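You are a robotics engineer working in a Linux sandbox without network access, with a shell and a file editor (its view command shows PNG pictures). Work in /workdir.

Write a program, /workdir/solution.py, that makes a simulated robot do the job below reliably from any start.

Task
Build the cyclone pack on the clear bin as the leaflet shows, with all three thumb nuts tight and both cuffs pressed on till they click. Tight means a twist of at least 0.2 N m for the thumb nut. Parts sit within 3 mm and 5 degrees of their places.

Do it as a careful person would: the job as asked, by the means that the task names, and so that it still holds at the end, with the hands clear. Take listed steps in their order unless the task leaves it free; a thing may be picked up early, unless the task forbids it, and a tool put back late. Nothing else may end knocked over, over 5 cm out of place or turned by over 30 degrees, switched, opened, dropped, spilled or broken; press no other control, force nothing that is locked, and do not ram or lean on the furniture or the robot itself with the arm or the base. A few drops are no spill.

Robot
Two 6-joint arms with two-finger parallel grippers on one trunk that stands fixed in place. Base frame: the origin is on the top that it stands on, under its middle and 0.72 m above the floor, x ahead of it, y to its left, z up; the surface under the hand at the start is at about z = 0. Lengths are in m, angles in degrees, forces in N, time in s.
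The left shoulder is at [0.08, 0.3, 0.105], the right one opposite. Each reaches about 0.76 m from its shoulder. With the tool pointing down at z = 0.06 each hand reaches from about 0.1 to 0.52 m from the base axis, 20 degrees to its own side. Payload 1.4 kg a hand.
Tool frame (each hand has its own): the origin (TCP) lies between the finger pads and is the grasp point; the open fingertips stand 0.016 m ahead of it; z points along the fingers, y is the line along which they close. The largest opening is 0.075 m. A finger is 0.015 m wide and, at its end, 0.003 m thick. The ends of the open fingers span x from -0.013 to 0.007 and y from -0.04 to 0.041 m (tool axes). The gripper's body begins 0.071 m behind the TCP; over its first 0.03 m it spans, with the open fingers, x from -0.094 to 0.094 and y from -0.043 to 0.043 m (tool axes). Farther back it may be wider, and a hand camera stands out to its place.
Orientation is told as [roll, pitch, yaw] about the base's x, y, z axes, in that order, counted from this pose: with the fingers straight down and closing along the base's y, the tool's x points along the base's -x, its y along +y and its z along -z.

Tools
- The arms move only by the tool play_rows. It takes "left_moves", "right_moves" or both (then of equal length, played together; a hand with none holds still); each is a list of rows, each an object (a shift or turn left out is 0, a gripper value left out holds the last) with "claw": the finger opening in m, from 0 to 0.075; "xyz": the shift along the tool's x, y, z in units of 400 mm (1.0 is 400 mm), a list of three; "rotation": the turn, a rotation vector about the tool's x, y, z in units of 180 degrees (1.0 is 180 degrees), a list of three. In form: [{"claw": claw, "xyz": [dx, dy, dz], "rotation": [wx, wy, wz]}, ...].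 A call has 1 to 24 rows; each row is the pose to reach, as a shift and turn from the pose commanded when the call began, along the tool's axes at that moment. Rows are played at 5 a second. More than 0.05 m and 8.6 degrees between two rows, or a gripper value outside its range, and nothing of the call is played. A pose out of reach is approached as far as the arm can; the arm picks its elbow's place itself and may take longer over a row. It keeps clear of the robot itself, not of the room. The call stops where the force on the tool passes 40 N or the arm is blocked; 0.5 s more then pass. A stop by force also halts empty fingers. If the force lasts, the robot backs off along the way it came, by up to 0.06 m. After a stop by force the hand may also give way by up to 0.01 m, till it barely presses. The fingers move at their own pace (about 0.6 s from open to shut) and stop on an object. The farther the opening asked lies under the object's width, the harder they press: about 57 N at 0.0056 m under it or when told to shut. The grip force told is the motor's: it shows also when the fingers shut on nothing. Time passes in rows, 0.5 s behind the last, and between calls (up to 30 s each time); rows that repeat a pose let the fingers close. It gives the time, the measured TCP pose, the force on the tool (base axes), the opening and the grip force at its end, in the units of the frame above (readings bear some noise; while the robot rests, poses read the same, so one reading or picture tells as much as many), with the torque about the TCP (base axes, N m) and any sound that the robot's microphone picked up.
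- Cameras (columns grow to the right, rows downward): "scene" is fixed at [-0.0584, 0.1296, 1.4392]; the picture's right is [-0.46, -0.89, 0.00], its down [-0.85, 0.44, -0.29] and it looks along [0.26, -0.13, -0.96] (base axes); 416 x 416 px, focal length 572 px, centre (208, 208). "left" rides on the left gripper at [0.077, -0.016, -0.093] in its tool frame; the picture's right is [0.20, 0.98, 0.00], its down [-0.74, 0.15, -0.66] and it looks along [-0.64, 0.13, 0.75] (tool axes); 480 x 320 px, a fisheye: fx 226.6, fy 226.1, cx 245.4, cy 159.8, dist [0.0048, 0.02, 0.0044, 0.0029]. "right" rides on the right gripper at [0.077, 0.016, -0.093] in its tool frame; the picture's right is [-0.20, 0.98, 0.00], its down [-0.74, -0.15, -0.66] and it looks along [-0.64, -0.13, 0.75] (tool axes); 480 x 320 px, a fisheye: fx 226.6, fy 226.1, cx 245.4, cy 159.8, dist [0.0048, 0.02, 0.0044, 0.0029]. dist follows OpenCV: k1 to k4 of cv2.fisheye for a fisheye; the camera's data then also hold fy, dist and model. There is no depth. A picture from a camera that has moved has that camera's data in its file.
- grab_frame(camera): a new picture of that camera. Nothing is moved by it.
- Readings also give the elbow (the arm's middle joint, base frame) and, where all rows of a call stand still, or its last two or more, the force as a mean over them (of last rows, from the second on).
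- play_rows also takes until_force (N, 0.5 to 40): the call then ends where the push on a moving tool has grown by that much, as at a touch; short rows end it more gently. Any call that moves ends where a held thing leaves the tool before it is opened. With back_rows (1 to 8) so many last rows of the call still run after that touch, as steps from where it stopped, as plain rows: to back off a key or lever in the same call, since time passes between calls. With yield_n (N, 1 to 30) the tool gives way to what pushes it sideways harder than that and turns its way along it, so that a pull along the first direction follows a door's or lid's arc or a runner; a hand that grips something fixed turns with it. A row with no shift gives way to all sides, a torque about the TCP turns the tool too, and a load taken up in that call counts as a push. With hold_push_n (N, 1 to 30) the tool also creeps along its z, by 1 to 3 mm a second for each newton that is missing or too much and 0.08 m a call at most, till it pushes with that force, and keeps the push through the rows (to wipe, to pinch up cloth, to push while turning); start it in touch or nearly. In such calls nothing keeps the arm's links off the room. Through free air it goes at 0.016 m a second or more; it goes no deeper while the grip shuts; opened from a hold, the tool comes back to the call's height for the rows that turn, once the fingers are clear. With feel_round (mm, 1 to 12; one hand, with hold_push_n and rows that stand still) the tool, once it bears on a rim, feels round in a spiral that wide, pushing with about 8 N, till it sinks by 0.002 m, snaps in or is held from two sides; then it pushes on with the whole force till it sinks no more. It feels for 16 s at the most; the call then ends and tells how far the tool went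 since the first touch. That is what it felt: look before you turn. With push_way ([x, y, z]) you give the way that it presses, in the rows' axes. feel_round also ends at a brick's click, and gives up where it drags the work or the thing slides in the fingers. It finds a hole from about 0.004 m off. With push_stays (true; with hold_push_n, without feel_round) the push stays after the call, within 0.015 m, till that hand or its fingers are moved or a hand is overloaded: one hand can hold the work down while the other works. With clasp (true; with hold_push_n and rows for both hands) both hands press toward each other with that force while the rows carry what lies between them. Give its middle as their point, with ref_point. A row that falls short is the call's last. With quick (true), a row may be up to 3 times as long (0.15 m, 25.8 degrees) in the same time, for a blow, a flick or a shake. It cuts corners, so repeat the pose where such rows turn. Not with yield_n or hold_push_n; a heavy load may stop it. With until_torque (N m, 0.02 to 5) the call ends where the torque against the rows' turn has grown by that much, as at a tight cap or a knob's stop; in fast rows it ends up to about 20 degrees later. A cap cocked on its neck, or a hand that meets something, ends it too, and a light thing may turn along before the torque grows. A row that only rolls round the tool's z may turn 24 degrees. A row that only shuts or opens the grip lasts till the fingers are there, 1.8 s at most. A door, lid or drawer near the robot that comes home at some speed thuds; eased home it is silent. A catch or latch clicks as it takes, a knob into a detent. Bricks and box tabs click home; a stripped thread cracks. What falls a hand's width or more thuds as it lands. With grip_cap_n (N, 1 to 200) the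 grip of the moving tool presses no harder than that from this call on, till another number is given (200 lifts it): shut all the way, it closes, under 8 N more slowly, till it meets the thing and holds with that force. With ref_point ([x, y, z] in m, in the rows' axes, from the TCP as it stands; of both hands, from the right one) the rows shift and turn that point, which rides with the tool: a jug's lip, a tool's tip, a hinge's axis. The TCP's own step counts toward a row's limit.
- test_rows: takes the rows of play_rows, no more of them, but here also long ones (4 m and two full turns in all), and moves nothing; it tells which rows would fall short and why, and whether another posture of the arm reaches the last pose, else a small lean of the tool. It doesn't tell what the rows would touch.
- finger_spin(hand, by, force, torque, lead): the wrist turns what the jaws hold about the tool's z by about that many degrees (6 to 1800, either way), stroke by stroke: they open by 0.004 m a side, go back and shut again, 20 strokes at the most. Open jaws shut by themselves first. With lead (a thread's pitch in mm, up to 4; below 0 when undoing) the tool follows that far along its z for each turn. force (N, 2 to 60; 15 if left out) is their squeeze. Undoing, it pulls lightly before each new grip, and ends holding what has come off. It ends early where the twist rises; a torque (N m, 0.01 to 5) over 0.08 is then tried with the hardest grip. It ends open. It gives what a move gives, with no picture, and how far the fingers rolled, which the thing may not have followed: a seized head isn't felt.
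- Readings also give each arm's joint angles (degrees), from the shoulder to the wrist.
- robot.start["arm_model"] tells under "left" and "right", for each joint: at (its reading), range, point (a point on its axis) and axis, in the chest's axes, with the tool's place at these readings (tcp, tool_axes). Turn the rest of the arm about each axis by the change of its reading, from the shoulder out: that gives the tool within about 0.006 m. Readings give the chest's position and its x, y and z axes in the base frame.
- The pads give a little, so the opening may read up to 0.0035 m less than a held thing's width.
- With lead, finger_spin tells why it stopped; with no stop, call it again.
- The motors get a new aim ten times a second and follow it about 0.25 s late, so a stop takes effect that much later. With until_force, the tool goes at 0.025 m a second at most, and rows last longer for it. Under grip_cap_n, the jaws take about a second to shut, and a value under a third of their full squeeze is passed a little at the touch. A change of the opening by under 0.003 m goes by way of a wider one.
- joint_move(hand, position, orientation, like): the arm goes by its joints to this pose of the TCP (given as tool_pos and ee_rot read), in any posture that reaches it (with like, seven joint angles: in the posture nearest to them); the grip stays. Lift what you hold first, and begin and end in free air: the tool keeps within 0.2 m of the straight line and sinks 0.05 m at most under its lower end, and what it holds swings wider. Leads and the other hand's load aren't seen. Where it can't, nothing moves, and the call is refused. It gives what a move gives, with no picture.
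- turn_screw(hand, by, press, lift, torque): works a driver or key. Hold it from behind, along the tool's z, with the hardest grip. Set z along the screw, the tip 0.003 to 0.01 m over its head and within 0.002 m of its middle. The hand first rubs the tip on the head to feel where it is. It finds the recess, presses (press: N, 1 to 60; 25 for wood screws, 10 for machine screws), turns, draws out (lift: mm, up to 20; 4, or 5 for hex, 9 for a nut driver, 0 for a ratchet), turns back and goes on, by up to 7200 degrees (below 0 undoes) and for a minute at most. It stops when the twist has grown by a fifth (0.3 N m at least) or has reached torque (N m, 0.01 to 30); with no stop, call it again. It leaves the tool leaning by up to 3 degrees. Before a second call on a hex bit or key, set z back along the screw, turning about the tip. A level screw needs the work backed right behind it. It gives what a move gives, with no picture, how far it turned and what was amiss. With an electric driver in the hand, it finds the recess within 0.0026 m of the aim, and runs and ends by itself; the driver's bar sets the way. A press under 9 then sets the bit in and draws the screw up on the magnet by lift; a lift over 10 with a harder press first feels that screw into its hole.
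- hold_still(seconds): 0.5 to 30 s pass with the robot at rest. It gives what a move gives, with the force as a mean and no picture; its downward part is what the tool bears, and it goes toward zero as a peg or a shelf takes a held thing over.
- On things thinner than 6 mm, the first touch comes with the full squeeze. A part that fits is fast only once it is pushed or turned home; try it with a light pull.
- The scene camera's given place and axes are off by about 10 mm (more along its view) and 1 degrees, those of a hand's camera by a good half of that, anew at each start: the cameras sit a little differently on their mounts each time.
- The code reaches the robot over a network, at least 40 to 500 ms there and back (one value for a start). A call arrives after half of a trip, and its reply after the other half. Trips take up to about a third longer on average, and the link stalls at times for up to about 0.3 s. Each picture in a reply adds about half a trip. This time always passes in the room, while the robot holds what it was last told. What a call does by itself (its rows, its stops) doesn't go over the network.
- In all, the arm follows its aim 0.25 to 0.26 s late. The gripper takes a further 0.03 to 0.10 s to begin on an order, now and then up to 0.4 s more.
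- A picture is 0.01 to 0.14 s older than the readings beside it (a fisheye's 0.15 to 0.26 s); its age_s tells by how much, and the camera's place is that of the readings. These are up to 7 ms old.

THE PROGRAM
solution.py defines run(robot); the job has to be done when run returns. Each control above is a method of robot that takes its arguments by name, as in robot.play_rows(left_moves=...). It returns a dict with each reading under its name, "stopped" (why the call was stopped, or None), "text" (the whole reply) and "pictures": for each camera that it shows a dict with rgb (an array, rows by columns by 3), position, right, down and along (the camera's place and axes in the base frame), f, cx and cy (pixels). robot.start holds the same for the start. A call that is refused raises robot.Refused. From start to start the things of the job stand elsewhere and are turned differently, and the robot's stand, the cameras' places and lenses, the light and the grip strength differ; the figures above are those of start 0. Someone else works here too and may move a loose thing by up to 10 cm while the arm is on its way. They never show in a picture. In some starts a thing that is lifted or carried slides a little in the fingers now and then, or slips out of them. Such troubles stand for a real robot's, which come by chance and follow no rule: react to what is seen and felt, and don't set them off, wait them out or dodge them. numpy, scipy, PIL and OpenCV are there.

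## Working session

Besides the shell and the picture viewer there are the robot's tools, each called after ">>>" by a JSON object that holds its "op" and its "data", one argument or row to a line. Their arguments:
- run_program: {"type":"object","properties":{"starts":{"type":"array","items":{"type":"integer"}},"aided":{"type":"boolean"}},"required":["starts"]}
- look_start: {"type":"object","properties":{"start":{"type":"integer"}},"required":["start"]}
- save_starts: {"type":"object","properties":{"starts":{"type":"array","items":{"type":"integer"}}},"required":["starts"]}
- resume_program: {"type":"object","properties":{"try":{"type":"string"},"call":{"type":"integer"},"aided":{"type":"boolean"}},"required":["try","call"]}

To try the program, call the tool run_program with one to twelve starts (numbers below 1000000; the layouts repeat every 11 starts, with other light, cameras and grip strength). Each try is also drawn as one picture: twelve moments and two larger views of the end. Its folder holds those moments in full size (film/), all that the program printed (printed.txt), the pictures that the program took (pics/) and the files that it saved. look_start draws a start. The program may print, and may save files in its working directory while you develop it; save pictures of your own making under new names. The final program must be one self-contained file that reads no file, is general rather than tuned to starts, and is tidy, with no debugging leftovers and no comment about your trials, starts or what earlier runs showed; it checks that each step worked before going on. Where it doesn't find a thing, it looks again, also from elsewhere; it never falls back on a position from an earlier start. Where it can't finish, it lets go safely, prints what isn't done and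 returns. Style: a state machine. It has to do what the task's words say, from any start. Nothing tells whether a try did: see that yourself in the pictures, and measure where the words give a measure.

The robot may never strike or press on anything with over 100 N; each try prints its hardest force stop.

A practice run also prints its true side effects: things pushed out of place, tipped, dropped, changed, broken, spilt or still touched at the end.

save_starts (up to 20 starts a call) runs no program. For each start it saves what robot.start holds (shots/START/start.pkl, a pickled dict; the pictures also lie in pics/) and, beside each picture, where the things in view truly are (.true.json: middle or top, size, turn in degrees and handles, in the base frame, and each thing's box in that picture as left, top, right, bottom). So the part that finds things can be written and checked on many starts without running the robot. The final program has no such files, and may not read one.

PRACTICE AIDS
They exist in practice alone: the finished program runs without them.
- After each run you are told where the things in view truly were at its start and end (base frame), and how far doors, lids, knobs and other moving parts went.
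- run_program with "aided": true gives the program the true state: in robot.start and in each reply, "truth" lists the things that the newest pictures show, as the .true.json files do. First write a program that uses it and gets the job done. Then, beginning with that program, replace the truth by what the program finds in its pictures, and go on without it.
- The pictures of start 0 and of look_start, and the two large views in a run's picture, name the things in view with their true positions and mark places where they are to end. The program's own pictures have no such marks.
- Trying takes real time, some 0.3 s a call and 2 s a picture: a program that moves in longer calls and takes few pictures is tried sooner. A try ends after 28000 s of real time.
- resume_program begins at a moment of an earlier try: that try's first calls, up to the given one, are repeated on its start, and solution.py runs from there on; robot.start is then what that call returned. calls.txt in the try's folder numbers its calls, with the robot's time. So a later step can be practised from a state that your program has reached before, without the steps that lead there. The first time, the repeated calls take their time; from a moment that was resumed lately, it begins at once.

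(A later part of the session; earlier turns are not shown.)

>>> {"op": "run_program", "data": {
  "starts": [0,1,2,3,4,5,6,7,8,9,10],
  "aided": true
}}

```text
start 0: the program ran to its end; ended at 136 s after 82 calls; force stops 0; side effects: none; picture: runs/020_start0/film.png
truly, at the start (base frame, m): red dust tube middle [0.243, 0.09, 0.039], turned -56.0 degrees; mesh shroud middle [0.147, 0.116, 0.026], turned 93.0 degrees; black cone carrier middle [0.256, 0.241, 0.022], turned -174.0 degrees; purple cone middle [0.373, -0.118, 0.022], turned 17.0 degrees; purple cone middle [0.137, -0.222, 0.022], turned 64.0 degrees; purple cone middle [0.243, -0.34, 0.022], turned 123.0 degrees; purple cone middle [0.189, -0.209, 0.022], turned 9.0 degrees; purple cone middle [0.237, -0.285, 0.022], turned 178.0 degrees; purple cone middle [0.487, -0.354, 0.022], turned -19.0 degrees; orange gasket middle [0.476, 0.255, 0.008], turned -90.0 degrees; grey vortex plate middle [0.416, -0.245, 0.018], turned -90.0 degrees; white pleated filter middle [0.15, -0.078, 0.016], turned 153.0 degrees; blue foam sleeve middle [0.131, 0.013, 0.016], turned 73.0 degrees; purple filter lid middle [0.571, -0.216, 0.03], turned 86.0 degrees; thumb nut middle [0.334, 0.092, 0.008], turned 107.0 degrees; thumb nut middle [0.53, -0.003, 0.008], turned -124.0 degrees
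truly, at the end (base frame, m): red dust tube middle [0.243, 0.09, 0.039], turned -56.0 degrees; mesh shroud middle [0.147, 0.116, 0.026], turned 93.0 degrees; black cone carrier middle [0.256, 0.241, 0.022], turned -174.0 degrees; purple cone middle [0.373, -0.118, 0.022], turned 17.0 degrees; purple cone middle [0.137, -0.222, 0.022], turned 64.0 degrees; purple cone middle [0.243, -0.34, 0.022], turned 123.0 degrees; purple cone middle [0.189, -0.209, 0.022], turned 9.0 degrees; purple cone middle [0.237, -0.285, 0.022], turned 178.0 degrees; purple cone middle [0.487, -0.354, 0.022], turned -19.0 degrees; orange gasket middle [0.476, 0.255, 0.008], turned -90.0 degrees; grey vortex plate middle [0.416, -0.245, 0.018], turned -90.0 degrees; white pleated filter middle [0.15, -0.078, 0.016], turned 153.0 degrees; blue foam sleeve middle [0.131, 0.013, 0.016], turned 73.0 degrees; purple filter lid middle [0.571, -0.216, 0.03], turned 86.0 degrees; thumb nut middle [0.334, 0.092, 0.008], turned 107.0 degrees; thumb nut middle [0.53, -0.003, 0.008], turned -124.0 degrees

start 1: the program ran to its end; ended at 144 s after 82 calls; force stops 0; side effects: none; picture: runs/020_start1/film.png
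truly, at the start (base frame, m): red dust tube middle [0.259, -0.048, 0.039], turned 137.0 degrees; mesh shroud middle [0.196, 0.1, 0.026], turned 84.0 degrees; black cone carrier middle [0.318, 0.277, 0.022], turned -90.0 degrees; purple cone middle [0.33, 0.147, 0.022], turned -44.0 degrees; purple cone middle [0.249, 0.028, 0.022], turned -55.0 degrees; purple cone middle [0.442, -0.149, 0.022], turned 79.0 degrees; purple cone middle [0.508, -0.246, 0.022], turned -80.0 degrees; purple cone middle [0.245, -0.319, 0.022], turned 25.0 degrees; purple cone middle [0.519, -0.199, 0.022], turned -142.0 degrees; orange gasket middle [0.474, 0.263, 0.008], turned -91.0 degrees; grey vortex plate middle [0.379, -0.266, 0.018], turned -88.0 degrees; white pleated filter middle [0.504, 0.052, 0.016], turned 94.0 degrees; blue foam sleeve middle [0.158, -0.005, 0.016], turned -45.0 degrees; purple filter lid middle [0.674, -0.255, 0.03], turned -38.0 degrees; thumb nut middle [0.268, 0.113, 0.008], turned -50.0 degrees; thumb nut middle [0.382, 0.146, 0.008], turned 36.0 degrees
truly, at the end (base frame, m): red dust tube middle [0.259, -0.048, 0.039], turned 137.0 degrees; mesh shroud middle [0.196, 0.1, 0.026], turned 84.0 degrees; black cone carrier middle [0.318, 0.277, 0.022], turned -90.0 degrees; purple cone middle [0.33, 0.147, 0.022], turned -44.0 degrees; purple cone middle [0.249, 0.028, 0.022], turned -55.0 degrees; purple cone middle [0.442, -0.149, 0.022], turned 79.0 degrees; purple cone middle [0.508, -0.246, 0.022], turned -80.0 degrees; purple cone middle [0.245, -0.319, 0.022], turned 25.0 degrees; purple cone middle [0.519, -0.199, 0.022], turned -142.0 degrees; orange gasket middle [0.474, 0.263, 0.008], turned -91.0 degrees; grey vortex plate middle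 [0.379, -0.266, 0.018], turned -88.0 degrees; white pleated filter middle [0.504, 0.052, 0.016], turned 94.0 degrees; blue foam sleeve middle [0.158, -0.005, 0.016], turned -45.0 degrees; purple filter lid middle [0.674, -0.255, 0.03], turned -38.0 degrees; thumb nut middle [0.098, 0.105, 0.008], turned 71.0 degrees; thumb nut middle [0.268, 0.113, 0.008], turned -50.0 degrees

start 2: the program ran to its end; ended at 164 s after 82 calls; force stops 0; side effects: none; picture: runs/020_start2/film.png
truly, at the start (base frame, m): red dust tube middle [0.22, -0.069, 0.039], turned -139.0 degrees; mesh shroud middle [0.475, 0.122, 0.026], turned 90.0 degrees; black cone carrier middle [0.219, 0.235, 0.022], turned 145.0 degrees; purple cone middle [0.132, -0.254, 0.022], turned 113.0 degrees; purple cone middle [0.237, 0.035, 0.022], turned 166.0 degrees; purple cone middle [0.161, 0.07, 0.022], turned -155.0 degrees; purple cone middle [0.315, -0.253, 0.022], turned 170.0 degrees; purple cone middle [0.144, -0.095, 0.022], turned -68.0 degrees; purple cone middle [0.261, -0.308, 0.022], turned 111.0 degrees; orange gasket middle [0.431, 0.342, 0.008], turned -169.0 degrees; grey vortex plate middle [0.426, -0.277, 0.018], turned -92.0 degrees; white pleated filter middle [0.235, -0.244, 0.016], turned 26.0 degrees; blue foam sleeve middle [0.5, -0.046, 0.016], turned -135.0 degrees; purple filter lid middle [0.59, -0.239, 0.03], turned -7.0 degrees; thumb nut middle [0.351, -0.101, 0.008], turned 53.0 degrees; thumb nut middle [0.502, 0.052, 0.008], turned -93.0 degrees
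truly, at the end (base frame, m): red dust tube middle [0.22, -0.069, 0.039], turned -139.0 degrees; mesh shroud middle [0.475, 0.122, 0.026], turned 90.0 degrees; black cone carrier middle [0.219, 0.235, 0.022], turned 145.0 degrees; purple cone middle [0.132, -0.254, 0.022], turned 113.0 degrees; purple cone middle [0.237, 0.035, 0.022], turned 166.0 degrees; purple cone middle [0.161, 0.07, 0.022], turned -155.0 degrees; purple cone middle [0.315, -0.253, 0.022], turned 170.0 degrees; purple cone middle [0.144, -0.095, 0.022], turned -68.0 degrees; purple cone middle [0.261, -0.308, 0.022], turned 111.0 degrees; orange gasket middle [0.431, 0.342, 0.008], turned -169.0 degrees; grey vortex plate middle [0.426, -0.277, 0.018], turned -92.0 degrees; white pleated filter middle [0.235, -0.244, 0.016], turned 26.0 degrees; blue foam sleeve middle [0.5, -0.046, 0.016], turned -135.0 degrees; purple filter lid middle [0.59, -0.239, 0.03], turned -7.0 degrees; thumb nut middle [0.351, -0.101, 0.008], turned 53.0 degrees; thumb nut middle [0.502, 0.052, 0.008], turned -93.0 degrees

start 3: the program ran to its end; ended at 130 s after 82 calls; force stops 0; side effects: none; picture: runs/020_start3/film.png
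truly, at the start (base frame, m): red dust tube middle [0.162, 0.144, 0.039], turned 137.0 degrees; mesh shroud middle [0.128, -0.087, 0.026], turned 125.0 degrees; black cone carrier middle [0.289, 0.282, 0.022], turned -76.0 degrees; purple cone middle [0.192, -0.218, 0.022], turned -130.0 degrees; purple cone middle [0.499, 0.126, 0.022], turned -86.0 degrees; purple cone middle [0.35, 0.147, 0.022], turned 44.0 degrees; purple cone middle [0.359, 0.087, 0.022], turned 16.0 degrees; purple cone middle [0.248, 0.046, 0.022], turned -156.0 degrees; purple cone middle [0.45, 0.123, 0.022], turned -42.0 degrees; orange gasket middle [0.474, 0.253, 0.008], turned -95.0 degrees; grey vortex plate middle [0.435, -0.264, 0.018], turned -90.0 degrees; white pleated filter middle [0.308, -0.273, 0.016], turned -43.0 degrees; blue foam sleeve middle [0.401, -0.139, 0.016], turned -107.0 degrees; purple filter lid middle [0.623, -0.277, 0.03], turned -23.0 degrees; thumb nut middle [0.278, 0.115, 0.008], turned 106.0 degrees; thumb nut middle [0.514, -0.032, 0.008], turned -17.0 degrees
truly, at the end (base frame, m): red dust tube middle [0.162, 0.144, 0.039], turned 137.0 degrees; mesh shroud middle [0.128, -0.087, 0.026], turned 125.0 degrees; black cone carrier middle [0.289, 0.282, 0.022], turned -76.0 degrees; purple cone middle [0.192, -0.218, 0.022], turned -130.0 degrees; purple cone middle [0.499, 0.126, 0.022], turned -86.0 degrees; purple cone middle [0.35, 0.147, 0.022], turned 44.0 degrees; purple cone middle [0.359, 0.087, 0.022], turned 16.0 degrees; purple cone middle [0.248, 0.046, 0.022], turned -156.0 degrees; purple cone middle [0.45, 0.123, 0.022], turned -42.0 degrees; orange gasket middle [0.474, 0.253, 0.008], turned -95.0 degrees; grey vortex plate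 middle [0.435, -0.264, 0.018], turned -90.0 degrees; white pleated filter middle [0.308, -0.273, 0.016], turned -43.0 degrees; blue foam sleeve middle [0.401, -0.139, 0.016], turned -107.0 degrees; purple filter lid middle [0.623, -0.277, 0.03], turned -23.0 degrees; thumb nut middle [0.278, 0.115, 0.008], turned 106.0 degrees; thumb nut middle [0.514, -0.032, 0.008], turned -17.0 degrees

start 4: the program ran to its end; ended at 140 s after 82 calls; force stops 0; side effects: none; picture: runs/020_start4/film.png
truly, at the start (base frame, m): red dust tube middle [0.21, 0.024, 0.039], turned -12.0 degrees; mesh shroud middle [0.37, 0.128, 0.026], turned -69.0 degrees; black cone carrier middle [0.278, 0.324, 0.022], turned 1.0 degrees; purple cone middle [0.111, 0.154, 0.022], turned -33.0 degrees; purple cone middle [0.069, -0.087, 0.022], turned 117.0 degrees; purple cone middle [0.17, -0.278, 0.022], turned 25.0 degrees; purple cone middle [0.246, 0.1, 0.022], turned 137.0 degrees; purple cone middle [0.143, -0.07, 0.022], turned 92.0 degrees; purple cone middle [0.041, -0.159, 0.022], turned -43.0 degrees; orange gasket middle [0.465, 0.263, 0.008], turned -3.0 degrees; grey vortex plate middle [0.398, -0.246, 0.018], turned -89.0 degrees; white pleated filter middle [0.265, 0.21, 0.016], turned -138.0 degrees; blue foam sleeve middle [0.4, -0.128, 0.016], turned -168.0 degrees; purple filter lid middle [0.631, -0.265, 0.03], turned 179.0 degrees; thumb nut middle [0.495, 0.055, 0.008], turned 126.0 degrees; thumb nut middle [0.526, -0.108, 0.008], turned -15.0 degrees
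truly, at the end (base frame, m): red dust tube middle [0.21, 0.024, 0.039], turned -12.0 degrees; mesh shroud middle [0.37, 0.128, 0.026], turned -69.0 degrees; black cone carrier middle [0.278, 0.324, 0.022], turned 1.0 degrees; purple cone middle [0.111, 0.154, 0.022], turned -33.0 degrees; purple cone middle [0.069, -0.087, 0.022], turned 117.0 degrees; purple cone middle [0.17, -0.278, 0.022], turned 25.0 degrees; purple cone middle [0.246, 0.1, 0.022], turned 137.0 degrees; purple cone middle [0.143, -0.07, 0.022], turned 92.0 degrees; purple cone middle [0.041, -0.159, 0.022], turned -43.0 degrees; orange gasket middle [0.465, 0.263, 0.008], turned -3.0 degrees; grey vortex plate middle [0.398, -0.246, 0.018], turned -89.0 degrees; white pleated filter middle [0.265, 0.21, 0.016], turned -138.0 degrees; blue foam sleeve middle [0.4, -0.128, 0.016], turned -168.0 degrees; purple filter lid middle [0.631, -0.265, 0.03], turned 179.0 degrees; thumb nut middle [0.495, 0.055, 0.008], turned 126.0 degrees; thumb nut middle [0.526, -0.108, 0.008], turned -15.0 degrees

start 5: the program ran to its end; ended at 131 s after 82 calls; force stops 0; side effects: none; picture: runs/020_start5/film.png
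truly, at the start (base frame, m): red dust tube middle [0.212, 0.108, 0.039], turned 66.0 degrees; mesh shroud middle [0.333, 0.15, 0.026], turned -91.0 degrees; black cone carrier middle [0.26, 0.296, 0.022], turned -58.0 degrees; purple cone middle [0.276, 0.041, 0.022], turned 177.0 degrees; purple cone middle [0.081, -0.055, 0.022], turned -167.0 degrees; purple cone middle [0.114, -0.104, 0.022], turned -161.0 degrees; purple cone middle [0.489, 0.013, 0.022], turned 10.0 degrees; purple cone middle [0.342, -0.341, 0.022], turned 120.0 degrees; purple cone middle [0.487, -0.107, 0.022], turned -117.0 degrees; orange gasket middle [0.462, 0.213, 0.008], turned -86.0 degrees; grey vortex plate middle [0.382, -0.235, 0.018], turned -94.0 degrees; white pleated filter middle [0.396, -0.119, 0.016], turned -94.0 degrees; blue foam sleeve middle [0.212, -0.055, 0.016], turned -127.0 degrees; purple filter lid middle [0.598, -0.256, 0.03], turned -165.0 degrees; thumb nut middle [0.517, -0.054, 0.008], turned 103.0 degrees; thumb nut middle [0.33, -0.12, 0.008], turned -120.0 degrees
truly, at the end (base frame, m): red dust tube middle [0.212, 0.108, 0.039], turned 66.0 degrees; mesh shroud middle [0.333, 0.15, 0.026], turned -91.0 degrees; black cone carrier middle [0.26, 0.296, 0.022], turned -58.0 degrees; purple cone middle [0.276, 0.041, 0.022], turned 177.0 degrees; purple cone middle [0.081, -0.055, 0.022], turned -167.0 degrees; purple cone middle [0.114, -0.104, 0.022], turned -161.0 degrees; purple cone middle [0.489, 0.013, 0.022], turned 10.0 degrees; purple cone middle [0.342, -0.341, 0.022], turned 120.0 degrees; purple cone middle [0.487, -0.107, 0.022], turned -117.0 degrees; orange gasket middle [0.462, 0.213, 0.008], turned -86.0 degrees; grey vortex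 plate middle [0.382, -0.235, 0.018], turned -94.0 degrees; white pleated filter middle [0.396, -0.119, 0.016], turned -94.0 degrees; blue foam sleeve middle [0.212, -0.055, 0.016], turned -127.0 degrees; purple filter lid middle [0.598, -0.256, 0.03], turned -165.0 degrees; thumb nut middle [0.517, -0.054, 0.008], turned 103.0 degrees; thumb nut middle [0.33, -0.12, 0.008], turned -120.0 degrees

start 6: the program ran to its end; ended at 172 s after 82 calls; force stops 0; side effects: none; picture: runs/020_start6/film.png
truly, at the start (base frame, m): red dust tube middle [0.272, 0.125, 0.039], turned -179.0 degrees; mesh shroud middle [0.441, 0.103, 0.026], turned 28.0 degrees; black cone carrier middle [0.213, 0.271, 0.022], turned 98.0 degrees; purple cone middle [0.185, 0.076, 0.022], turned 14.0 degrees; purple cone middle [0.238, 0.067, 0.022], turned -53.0 degrees; purple cone middle [0.22, -0.052, 0.022], turned -159.0 degrees; purple cone middle [0.227, 0.011, 0.022], turned -126.0 degrees; purple cone middle [0.218, -0.305, 0.022], turned 176.0 degrees; purple cone middle [0.107, -0.152, 0.022], turned 47.0 degrees; orange gasket middle [0.463, 0.246, 0.008], turned -100.0 degrees; grey vortex plate middle [0.398, -0.235, 0.018], turned -99.0 degrees; white pleated filter middle [0.48, -0.11, 0.016], turned -93.0 degrees; blue foam sleeve middle [0.506, -0.025, 0.016], turned -151.0 degrees; purple filter lid middle [0.587, -0.247, 0.03], turned -163.0 degrees; thumb nut middle [0.126, 0.082, 0.008], turned -76.0 degrees; thumb nut middle [0.523, 0.07, 0.008], turned 79.0 degrees
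truly, at the end (base frame, m): red dust tube middle [0.272, 0.125, 0.039], turned -179.0 degrees; mesh shroud middle [0.441, 0.103, 0.026], turned 28.0 degrees; black cone carrier middle [0.213, 0.271, 0.022], turned 98.0 degrees; purple cone middle [0.185, 0.076, 0.022], turned 14.0 degrees; purple cone middle [0.238, 0.067, 0.022], turned -53.0 degrees; purple cone middle [0.22, -0.052, 0.022], turned -159.0 degrees; purple cone middle [0.227, 0.011, 0.022], turned -126.0 degrees; purple cone middle [0.218, -0.305, 0.022], turned 176.0 degrees; purple cone middle [0.107, -0.152, 0.022], turned 47.0 degrees; orange gasket middle [0.463, 0.246, 0.008], turned -100.0 degrees; grey vortex plate middle [0.398, -0.235, 0.018], turned -99.0 degrees; white pleated filter middle [0.48, -0.11, 0.016], turned -93.0 degrees; blue foam sleeve middle [0.506, -0.025, 0.016], turned -151.0 degrees; purple filter lid middle [0.587, -0.247, 0.03], turned -163.0 degrees; thumb nut middle [0.126, 0.082, 0.008], turned -76.0 degrees; thumb nut middle [0.523, 0.07, 0.008], turned 79.0 degrees

start 7: the program ran to its end; ended at 139 s after 82 calls; force stops 0; side effects: none; picture: runs/020_start7/film.png
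truly, at the start (base frame, m): red dust tube middle [0.332, 0.13, 0.039], turned 93.0 degrees; mesh shroud middle [0.471, -0.123, 0.026], turned -9.0 degrees; black cone carrier middle [0.26, 0.253, 0.022], turned -174.0 degrees; purple cone middle [0.139, 0.028, 0.022], turned -161.0 degrees; purple cone middle [0.172, 0.137, 0.022], turned -143.0 degrees; purple cone middle [0.183, -0.025, 0.022], turned -155.0 degrees; purple cone middle [0.497, -0.048, 0.022], turned 169.0 degrees; purple cone middle [0.271, 0.12, 0.022], turned -52.0 degrees; purple cone middle [0.204, -0.18, 0.022], turned 89.0 degrees; orange gasket middle [0.459, 0.294, 0.008], turned -160.0 degrees; grey vortex plate middle [0.416, -0.262, 0.018], turned 95.0 degrees; white pleated filter middle [0.191, -0.263, 0.016], turned 24.0 degrees; blue foam sleeve middle [0.104, -0.046, 0.016], turned 56.0 degrees; purple filter lid middle [0.601, -0.271, 0.03], turned -90.0 degrees; thumb nut middle [0.393, -0.136, 0.008], turned -142.0 degrees; thumb nut middle [0.493, 0.003, 0.008], turned -130.0 degrees
truly, at the end (base frame, m): red dust tube middle [0.332, 0.13, 0.039], turned 93.0 degrees; mesh shroud middle [0.471, -0.123, 0.026], turned -9.0 degrees; black cone carrier middle [0.26, 0.253, 0.022], turned -174.0 degrees; purple cone middle [0.139, 0.028, 0.022], turned -161.0 degrees; purple cone middle [0.172, 0.137, 0.022], turned -143.0 degrees; purple cone middle [0.183, -0.025, 0.022], turned -155.0 degrees; purple cone middle [0.497, -0.048, 0.022], turned 169.0 degrees; purple cone middle [0.271, 0.12, 0.022], turned -52.0 degrees; purple cone middle [0.204, -0.18, 0.022], turned 89.0 degrees; orange gasket middle [0.459, 0.294, 0.008], turned -160.0 degrees; grey vortex plate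 middle [0.416, -0.262, 0.018], turned 95.0 degrees; white pleated filter middle [0.191, -0.263, 0.016], turned 24.0 degrees; blue foam sleeve middle [0.104, -0.046, 0.016], turned 56.0 degrees; purple filter lid middle [0.601, -0.271, 0.03], turned -90.0 degrees; thumb nut middle [0.393, -0.136, 0.008], turned -142.0 degrees; thumb nut middle [0.493, 0.003, 0.008], turned -130.0 degrees

start 8: the program ran to its end; ended at 156 s after 82 calls; force stops 0; side effects: none; picture: runs/020_start8/film.png
truly, at the start (base frame, m): red dust tube middle [0.296, 0.146, 0.039], turned 73.0 degrees; mesh shroud middle [0.364, -0.121, 0.026], turned -91.0 degrees; black cone carrier middle [0.27, 0.267, 0.022], turned 171.0 degrees; purple cone middle [0.279, -0.316, 0.022], turned 123.0 degrees; purple cone middle [0.516, 0.095, 0.022], turned 62.0 degrees; purple cone middle [0.447, 0.135, 0.022], turned 82.0 degrees; purple cone middle [0.236, -0.008, 0.022], turned -139.0 degrees; purple cone middle [0.193, -0.114, 0.022], turned 167.0 degrees; purple cone middle [0.514, -0.036, 0.022], turned -61.0 degrees; orange gasket middle [0.46, 0.263, 0.008], turned -90.0 degrees; grey vortex plate middle [0.398, -0.272, 0.018], turned -178.0 degrees; white pleated filter middle [0.115, 0.05, 0.016], turned 45.0 degrees; blue foam sleeve middle [0.443, -0.147, 0.016], turned -83.0 degrees; purple filter lid middle [0.58, -0.255, 0.03], turned 163.0 degrees; thumb nut middle [0.398, 0.109, 0.008], turned -178.0 degrees; thumb nut middle [0.225, 0.084, 0.008], turned 141.0 degrees
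truly, at the end (base frame, m): red dust tube middle [0.296, 0.146, 0.039], turned 73.0 degrees; mesh shroud middle [0.364, -0.121, 0.026], turned -91.0 degrees; black cone carrier middle [0.27, 0.267, 0.022], turned 171.0 degrees; purple cone middle [0.279, -0.316, 0.022], turned 123.0 degrees; purple cone middle [0.516, 0.095, 0.022], turned 62.0 degrees; purple cone middle [0.447, 0.135, 0.022], turned 82.0 degrees; purple cone middle [0.236, -0.008, 0.022], turned -139.0 degrees; purple cone middle [0.514, -0.036, 0.022], turned -61.0 degrees; orange gasket middle [0.46, 0.263, 0.008], turned -90.0 degrees; grey vortex plate middle [0.398, -0.272, 0.018], turned -178.0 degrees; white pleated filter middle [0.115, 0.05, 0.016], turned 45.0 degrees; blue foam sleeve middle [0.443, -0.147, 0.016], turned -83.0 degrees; purple filter lid middle [0.58, -0.255, 0.03], turned 163.0 degrees; thumb nut middle [0.398, 0.109, 0.008], turned -178.0 degrees; thumb nut middle [0.225, 0.084, 0.008], turned 141.0 degrees; thumb nut middle [0.521, -0.091, 0.008], turned 160.0 degrees

start 9: the program ran to its end; ended at 130 s after 82 calls; force stops 0; side effects: none; picture: runs/020_start9/film.png
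truly, at the start (base frame, m): red dust tube middle [0.113, 0.075, 0.039], turned 95.0 degrees; mesh shroud middle [0.276, 0.152, 0.026], turned 149.0 degrees; black cone carrier middle [0.207, 0.28, 0.022], turned 94.0 degrees; purple cone middle [0.203, 0.146, 0.022], turned -7.0 degrees; purple cone middle [0.228, -0.071, 0.022], turned 174.0 degrees; purple cone middle [0.52, -0.209, 0.022], turned 84.0 degrees; purple cone middle [0.518, -0.261, 0.022], turned -175.0 degrees; purple cone middle [0.188, 0.027, 0.022], turned 10.0 degrees; purple cone middle [0.181, -0.149, 0.022], turned 50.0 degrees; orange gasket middle [0.42, 0.28, 0.008], turned 25.0 degrees; grey vortex plate middle [0.416, -0.245, 0.018], turned -90.0 degrees; white pleated filter middle [0.353, -0.125, 0.016], turned 161.0 degrees; blue foam sleeve middle [0.457, -0.123, 0.016], turned -81.0 degrees; purple filter lid middle [0.637, -0.262, 0.03], turned -110.0 degrees; thumb nut middle [0.248, 0.037, 0.008], turned -127.0 degrees; thumb nut middle [0.486, 0.029, 0.008], turned -9.0 degrees
truly, at the end (base frame, m): red dust tube middle [0.113, 0.075, 0.039], turned 95.0 degrees; mesh shroud middle [0.276, 0.152, 0.026], turned 149.0 degrees; black cone carrier middle [0.207, 0.28, 0.022], turned 94.0 degrees; purple cone middle [0.203, 0.146, 0.022], turned -7.0 degrees; purple cone middle [0.228, -0.071, 0.022], turned 174.0 degrees; purple cone middle [0.52, -0.209, 0.022], turned 84.0 degrees; purple cone middle [0.518, -0.261, 0.022], turned -175.0 degrees; purple cone middle [0.188, 0.027, 0.022], turned 10.0 degrees; purple cone middle [0.181, -0.149, 0.022], turned 50.0 degrees; orange gasket middle [0.42, 0.28, 0.008], turned 25.0 degrees; grey vortex plate middle [0.416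, -0.245, 0.018], turned -90.0 degrees; white pleated filter middle [0.353, -0.125, 0.016], turned 161.0 degrees; blue foam sleeve middle [0.457, -0.123, 0.016], turned -81.0 degrees; purple filter lid middle [0.637, -0.262, 0.03], turned -110.0 degrees; thumb nut middle [0.248, 0.037, 0.008], turned -127.0 degrees; thumb nut middle [0.486, 0.029, 0.008], turned -9.0 degrees

start 10: the program ran to its end; ended at 146 s after 82 calls; force stops 0; side effects: none; picture: runs/020_start10/film.png
truly, at the start (base frame, m): red dust tube middle [0.474, 0.218, 0.039], turned -118.0 degrees; mesh shroud middle [0.287, 0.142, 0.026], turned 161.0 degrees; black cone carrier middle [0.318, 0.267, 0.022], turned -85.0 degrees; purple cone middle [0.528, -0.05, 0.022], turned -138.0 degrees; purple cone middle [0.461, -0.12, 0.022], turned 136.0 degrees; purple cone middle [0.481, -0.344, 0.022], turned -4.0 degrees; purple cone middle [0.395, 0.141, 0.022], turned -92.0 degrees; orange gasket middle [0.479, 0.335, 0.008], turned 0.0 degrees; grey vortex plate middle [0.417, -0.236, 0.018], turned -90.0 degrees; white pleated filter middle [0.182, -0.081, 0.016], turned 99.0 degrees; blue foam sleeve middle [0.178, 0.044, 0.016], turned 118.0 degrees; purple filter lid middle [0.607, -0.243, 0.03], turned 41.0 degrees; thumb nut middle [0.106, 0.051, 0.008], turned 101.0 degrees; thumb nut middle [0.484, 0.053, 0.008], turned 162.0 degrees; thumb nut middle [0.209, 0.15, 0.008], turned -146.0 degrees; yellow outlet cuff middle [0.227, -0.316, 0.014], turned -8.0 degrees
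truly, at the end (base frame, m): red dust tube middle [0.474, 0.218, 0.039], turned -118.0 degrees; mesh shroud middle [0.287, 0.142, 0.026], turned 161.0 degrees; black cone carrier middle [0.318, 0.267, 0.022], turned -85.0 degrees; purple cone middle [0.528, -0.05, 0.022], turned -138.0 degrees; purple cone middle [0.461, -0.12, 0.022], turned 136.0 degrees; purple cone middle [0.481, -0.344, 0.022], turned -4.0 degrees; purple cone middle [0.395, 0.141, 0.022], turned -92.0 degrees; orange gasket middle [0.479, 0.335, 0.008], turned 0.0 degrees; grey vortex plate middle [0.417, -0.236, 0.018], turned -90.0 degrees; white pleated filter middle [0.182, -0.081, 0.016], turned 99.0 degrees; blue foam sleeve middle [0.178, 0.044, 0.016], turned 118.0 degrees; purple filter lid middle [0.607, -0.243, 0.03], turned 41.0 degrees; thumb nut middle [0.106, 0.051, 0.008], turned 101.0 degrees; thumb nut middle [0.484, 0.053, 0.008], turned 162.0 degrees; thumb nut middle [0.209, 0.15, 0.008], turned -146.0 degrees; yellow outlet cuff middle [0.227, -0.316, 0.014], turned -8.0 degrees
```

```bash
cd /workdir; cat dev/h3.py dev/gba.py | cut -c1-260
```

```text
from dv import *
from scipy.optimize import least_squares
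st,ch,V=oldviews('runs/005_start0/log.pkl')
MO={'left':np.r_[np.array([-1.9,-2,-13.1])*MM,np.radians([-.5,.47,.13])],'right':np.r_[np.array([-3.5,4.7,.3])*MM,np.radians([-.14,-.13,.03])]}
W={}
for h in HANDS:
    L=[v for v in V if v.hand==h];C=np.mean([inverse(v.tool)@v.read for v in L],0);C[:3,:3]=Rotation.from_matrix(C[:3,:3]).as_matrix();print(C.round(5))
    W[h]=L[-9:-1]
    for v in W[h]: v.C=C
# outer edge stations (x,y,z), back edge
p0=np.array([6.6,3.5,12, 6.8,7.4,-12, 7,21,-45, -11,0.9,8, -50,0.9,-40.])
def lines(p):
    A,B,C,D,E=p.reshape(5,3);return [(A,B),(B,C),(D,E)]
def pts(p,v):
    P=[];Q=[];K=[]
    for s in(-1,1):
        for k,(a,b) in enumerate(lines(p)):
            if k==2 and (v.opening/2+s*-v.C[1,3]<0.012 or v.opening<0.02): continue
            for t in np.linspace(.05,.92,12):
                for A,u in ((P,t),(Q,t+.01)): A.append((a+(b-a)*u)*[1,s,1]*MM+[0,s*v.opening/2,0])
                K.append(k)
    return np.array(P),np.array(Q),np.array(K)
def setT(v,m): v.T=v.C@pose(m[:3],turn(m[3:]))
p=p0.copy();m=dict(MO)
for it in range(7):
    D=[]
    for h in HANDS:
        for v in W[h]:
            setT(v,m[h]);P,Q,K=pts(p,v);u=v.project(P);t=v.project(Q)-u;t/=np.linalg.norm(t,axis=1)[:,None];n=np.c_[-t[:,1],t[:,0]]
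            off=np.arange(-1,1.001,1/40)*(6 if it<2 else 3);sl=sample(v.slopes(),u[:,None]+off[:,None]*n[:,None]).reshape(len(u),len(off),2,3).mean(3)
            g=abs(np.einsum('nka,na->nk',sl,n));w=np.clip(g-0.7*g.max(1,keepdims=True),0,None);f=(w*off).sum(1)/w.sum(1)
            D.append((v,u+f[:,None]*n,n,g.max(1)>12))
    def res(x):
        r=[]
        for v,u,n,ok in D:
            setT(v,x[15:21] if v.hand=='left' else x[21:27]);r.append((((v.project(pts(x[:15],v)[0])-u)*n).sum(1))*ok/0.3)
        r+=[(x[15:21]-MO['left'])/np.r_[[0.0001]*3,[0.002]*3],(x[21:27]-MO['right'])/np.r_[[0.0001]*3,[0.002]*3],(x[:15]-p0)/10,(x[:15]-p0)[[2,8,11,14]]/0.01]
        return np.concatenate(r)
    o=least_squares(res,np.r_[p,m['left'],m['right']],loss='soft_l1',x_scale=np.r_[[1]*15,[1e-3]*12],max_nfev=15);p=o.x[:15];m={'left':o.x[15:21],'right':o.x[21:27]}
    print(it,np.median(abs(o.fun[o.fun!=0]))*0.3)
print(p.reshape(5,3).round(2));print({h:((m[h][:3]*1e3).round(1),np.degrees(m[h][3:]).round(2)) for h in m})
ims=[]
for v in (W['left'][4],W['left'][6],W['left'][7],W['right'][2]):
    setT(v,m[v.hand]);im=v.rgb[100:320,70:410,::-1];im=(255*(im/255.)**0.5).astype(np.uint8);im=cv2.resize(im,None,fx=2.3,fy=2.3,interpolation=cv2.INTER_CUBIC);ims.append(im)
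    for u in list(v.project(pts(p,v)[0])): cv2.circle(im,tuple(((u-[70,100]+.5)*2.3-.5).round().astype(int)),1,(0,0,255),-1)
    for s in (-1,1):
        for u in v.project([[.005,s*v.opening/2,.016],[0,s*v.opening/2,0]]): cv2.circle(im,tuple(((u-[70,100]+.5)*2.3-.5).round().astype(int)),2,(0,255,0),-1)
sheet(ims,2)
from shapefit import *
from shapes0 import *
def viewfit(v,bodies,spread,reach,T0):
    for span,widths in ((reach,(0.6*reach,0.4*reach,1.2)),(2.5,(1.2,0.9,0.7))):
        trs=[]
        for k,(sh,T) in enumerate(bodies):
            d=apply(inverse(v.T),T[:3,3])
            if d[2]<0.02 or norm(d)>0.55: continue
            tr=Trace(v,sh,T,bodies[:k]+bodies[k+1:],span)
            if len(tr.points)>5: trs.append((tr,apply(T,tr.points)))
        Tv=v.T;J=[]
        for a in range(6):
            v.T=nudged(Tv,np.eye(6)[a]*1e-5);J.append(np.concatenate([((v.project(P)-t.pixels)*t.normals).sum(1) for t,P in trs])*1e5)
        J=np.array(J).T;x=np.zeros(6);b=np.cumsum([len(P) for _,P in trs])[:-1];x0=gap(T0,Tv)
        for w_ in np.repeat(widths,2):
            miss,w=map(np.concatenate,zip(*[t.match(m,w_) for (t,_),m in zip(trs,np.split(J@x,b))]))
            x+=np.linalg.solve(J.T@(J*w[:,None])*0.3+np.diag(spread**-2),J.T@(w*miss)*0.3-(x+x0)/spread**2)
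        v.T=nudged(Tv,x)
    return w.mean(),len(w)
if __name__=='__main__':
    st,V,O,P=pickle.load(open('dev/v2.pkl','rb'));T0=[v.T for v in V]
    for n in ('gasket','plate','bin','green','yellow'): P[n]=dict(M[n][0])
    for n in ('carrier','gasket','plate','lid'): P[n].update(R=56,er=70,eo=8,eh=3.2)
    for n in ('carrier','gasket','plate'): P[n].update(ha=30,hr=38)
    P['carrier'].update(t=4,hh=11.3);P['gasket'].update(t=3,rp=12,ri=8);P['plate'].update(z0=12,z1=16,rp=16);P['lid'].update(zd=33)
    P['bin'].update(a=75,zb=6,ri=53,ro=56,rg=60,zg=17,rf=53,zf=13,rp=11.3,rb=16,rs=11,zi0=33,rl=8,rt=3);P['green'].update(h=38,r=16,rt=15);P['yellow'].update(r=16,rt=14,ri=11)
    for o in O:
        if o[0]=='gasket': o[1]=pose(o[1][:3,3],yaw_turn(0))
        if o[0]=='plate': o[1]=pose(o[1][:3,3],yaw_turn(0))
    for o,t in zip(O,st['truth']):
        if max(t['size'])<0.1: o[1]=pose(t['centre'][:2]+[0])
    def good(c,rad,n):
        out=[(norm(v.T[:3,3]-c),v) for v in V if (sample(v.clear,v.project(c+np.array([[0,0,0],[rad,0,0],[-rad,0,0],[0,rad,0],[0,-rad,0]])*0.7))>200).sum()>=4]
        return [v for _,v in sorted(out,key=lambda x:x[0])[:n]]
    for it in range(4):
        for n in M:
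            sh=Shape(**M[n][1](P[n]));os_=[o for o in O if o[0]==n];items=[[o[1],good(apply(o[1],[0,0,sh.height/2]),sh.radius,24 if n=='bin' else 12)] for o in os_]
            fixed=['a1','a2','ha','rt' if n=='bin' else '']+(['h'] if n in ('tube','shroud','cone','carrier','lid','plate') else [])+(['h','hb'] if n=='nut' and it<2 else [])
            if it==0 and sh.radius<0.05: continue
            P[n],q=shapefit(M[n][1],P[n],items,yaw=sh.radius>0.05,iters=5,fixed=fixed,zsig=1e-5)
            for o,i in zip(os_,items):
                if it>1 or sh.radius>0.05 or n in('green','yellow'): o[1]=i[0]
            if it==3: print(n,round(q,2),P[n],[(T[:3,3]*1e3).round(1) for T,_ in items],round(yaw_of(items[0][0]),1),flush=True)
        SH={n:Shape(**M[n][1](P[n])) for n in M};bodies=[(SH[n],T) for n,T in O]
        Q=[viewfit(v,bodies,np.array([0.004]*3+[0.015]*3),6 if it<2 else 3,T) for v,T in zip(V,T0)];print(it,np.mean([q for q,_ in Q]),flush=True)
    ims=[]
    for n in M:
        T=[T for k,T in O if k==n][0];vs=good(apply(T,[0,0,SH[n].height/2]),SH[n].radius,3);ims+=[overlay(v,SH[n],T,n=400) for v in (vs[:3:2] if n in('plate','bin','green') else vs[:1] if n in ('carrier','gasket') else vs[1:2] if n in ('yellow','cone','nut','s
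    sheet(ims,4)
    for v in V: v.gradient=None
    pickle.dump((st,V,O,P),open('dev/v3.pkl','wb'))
```

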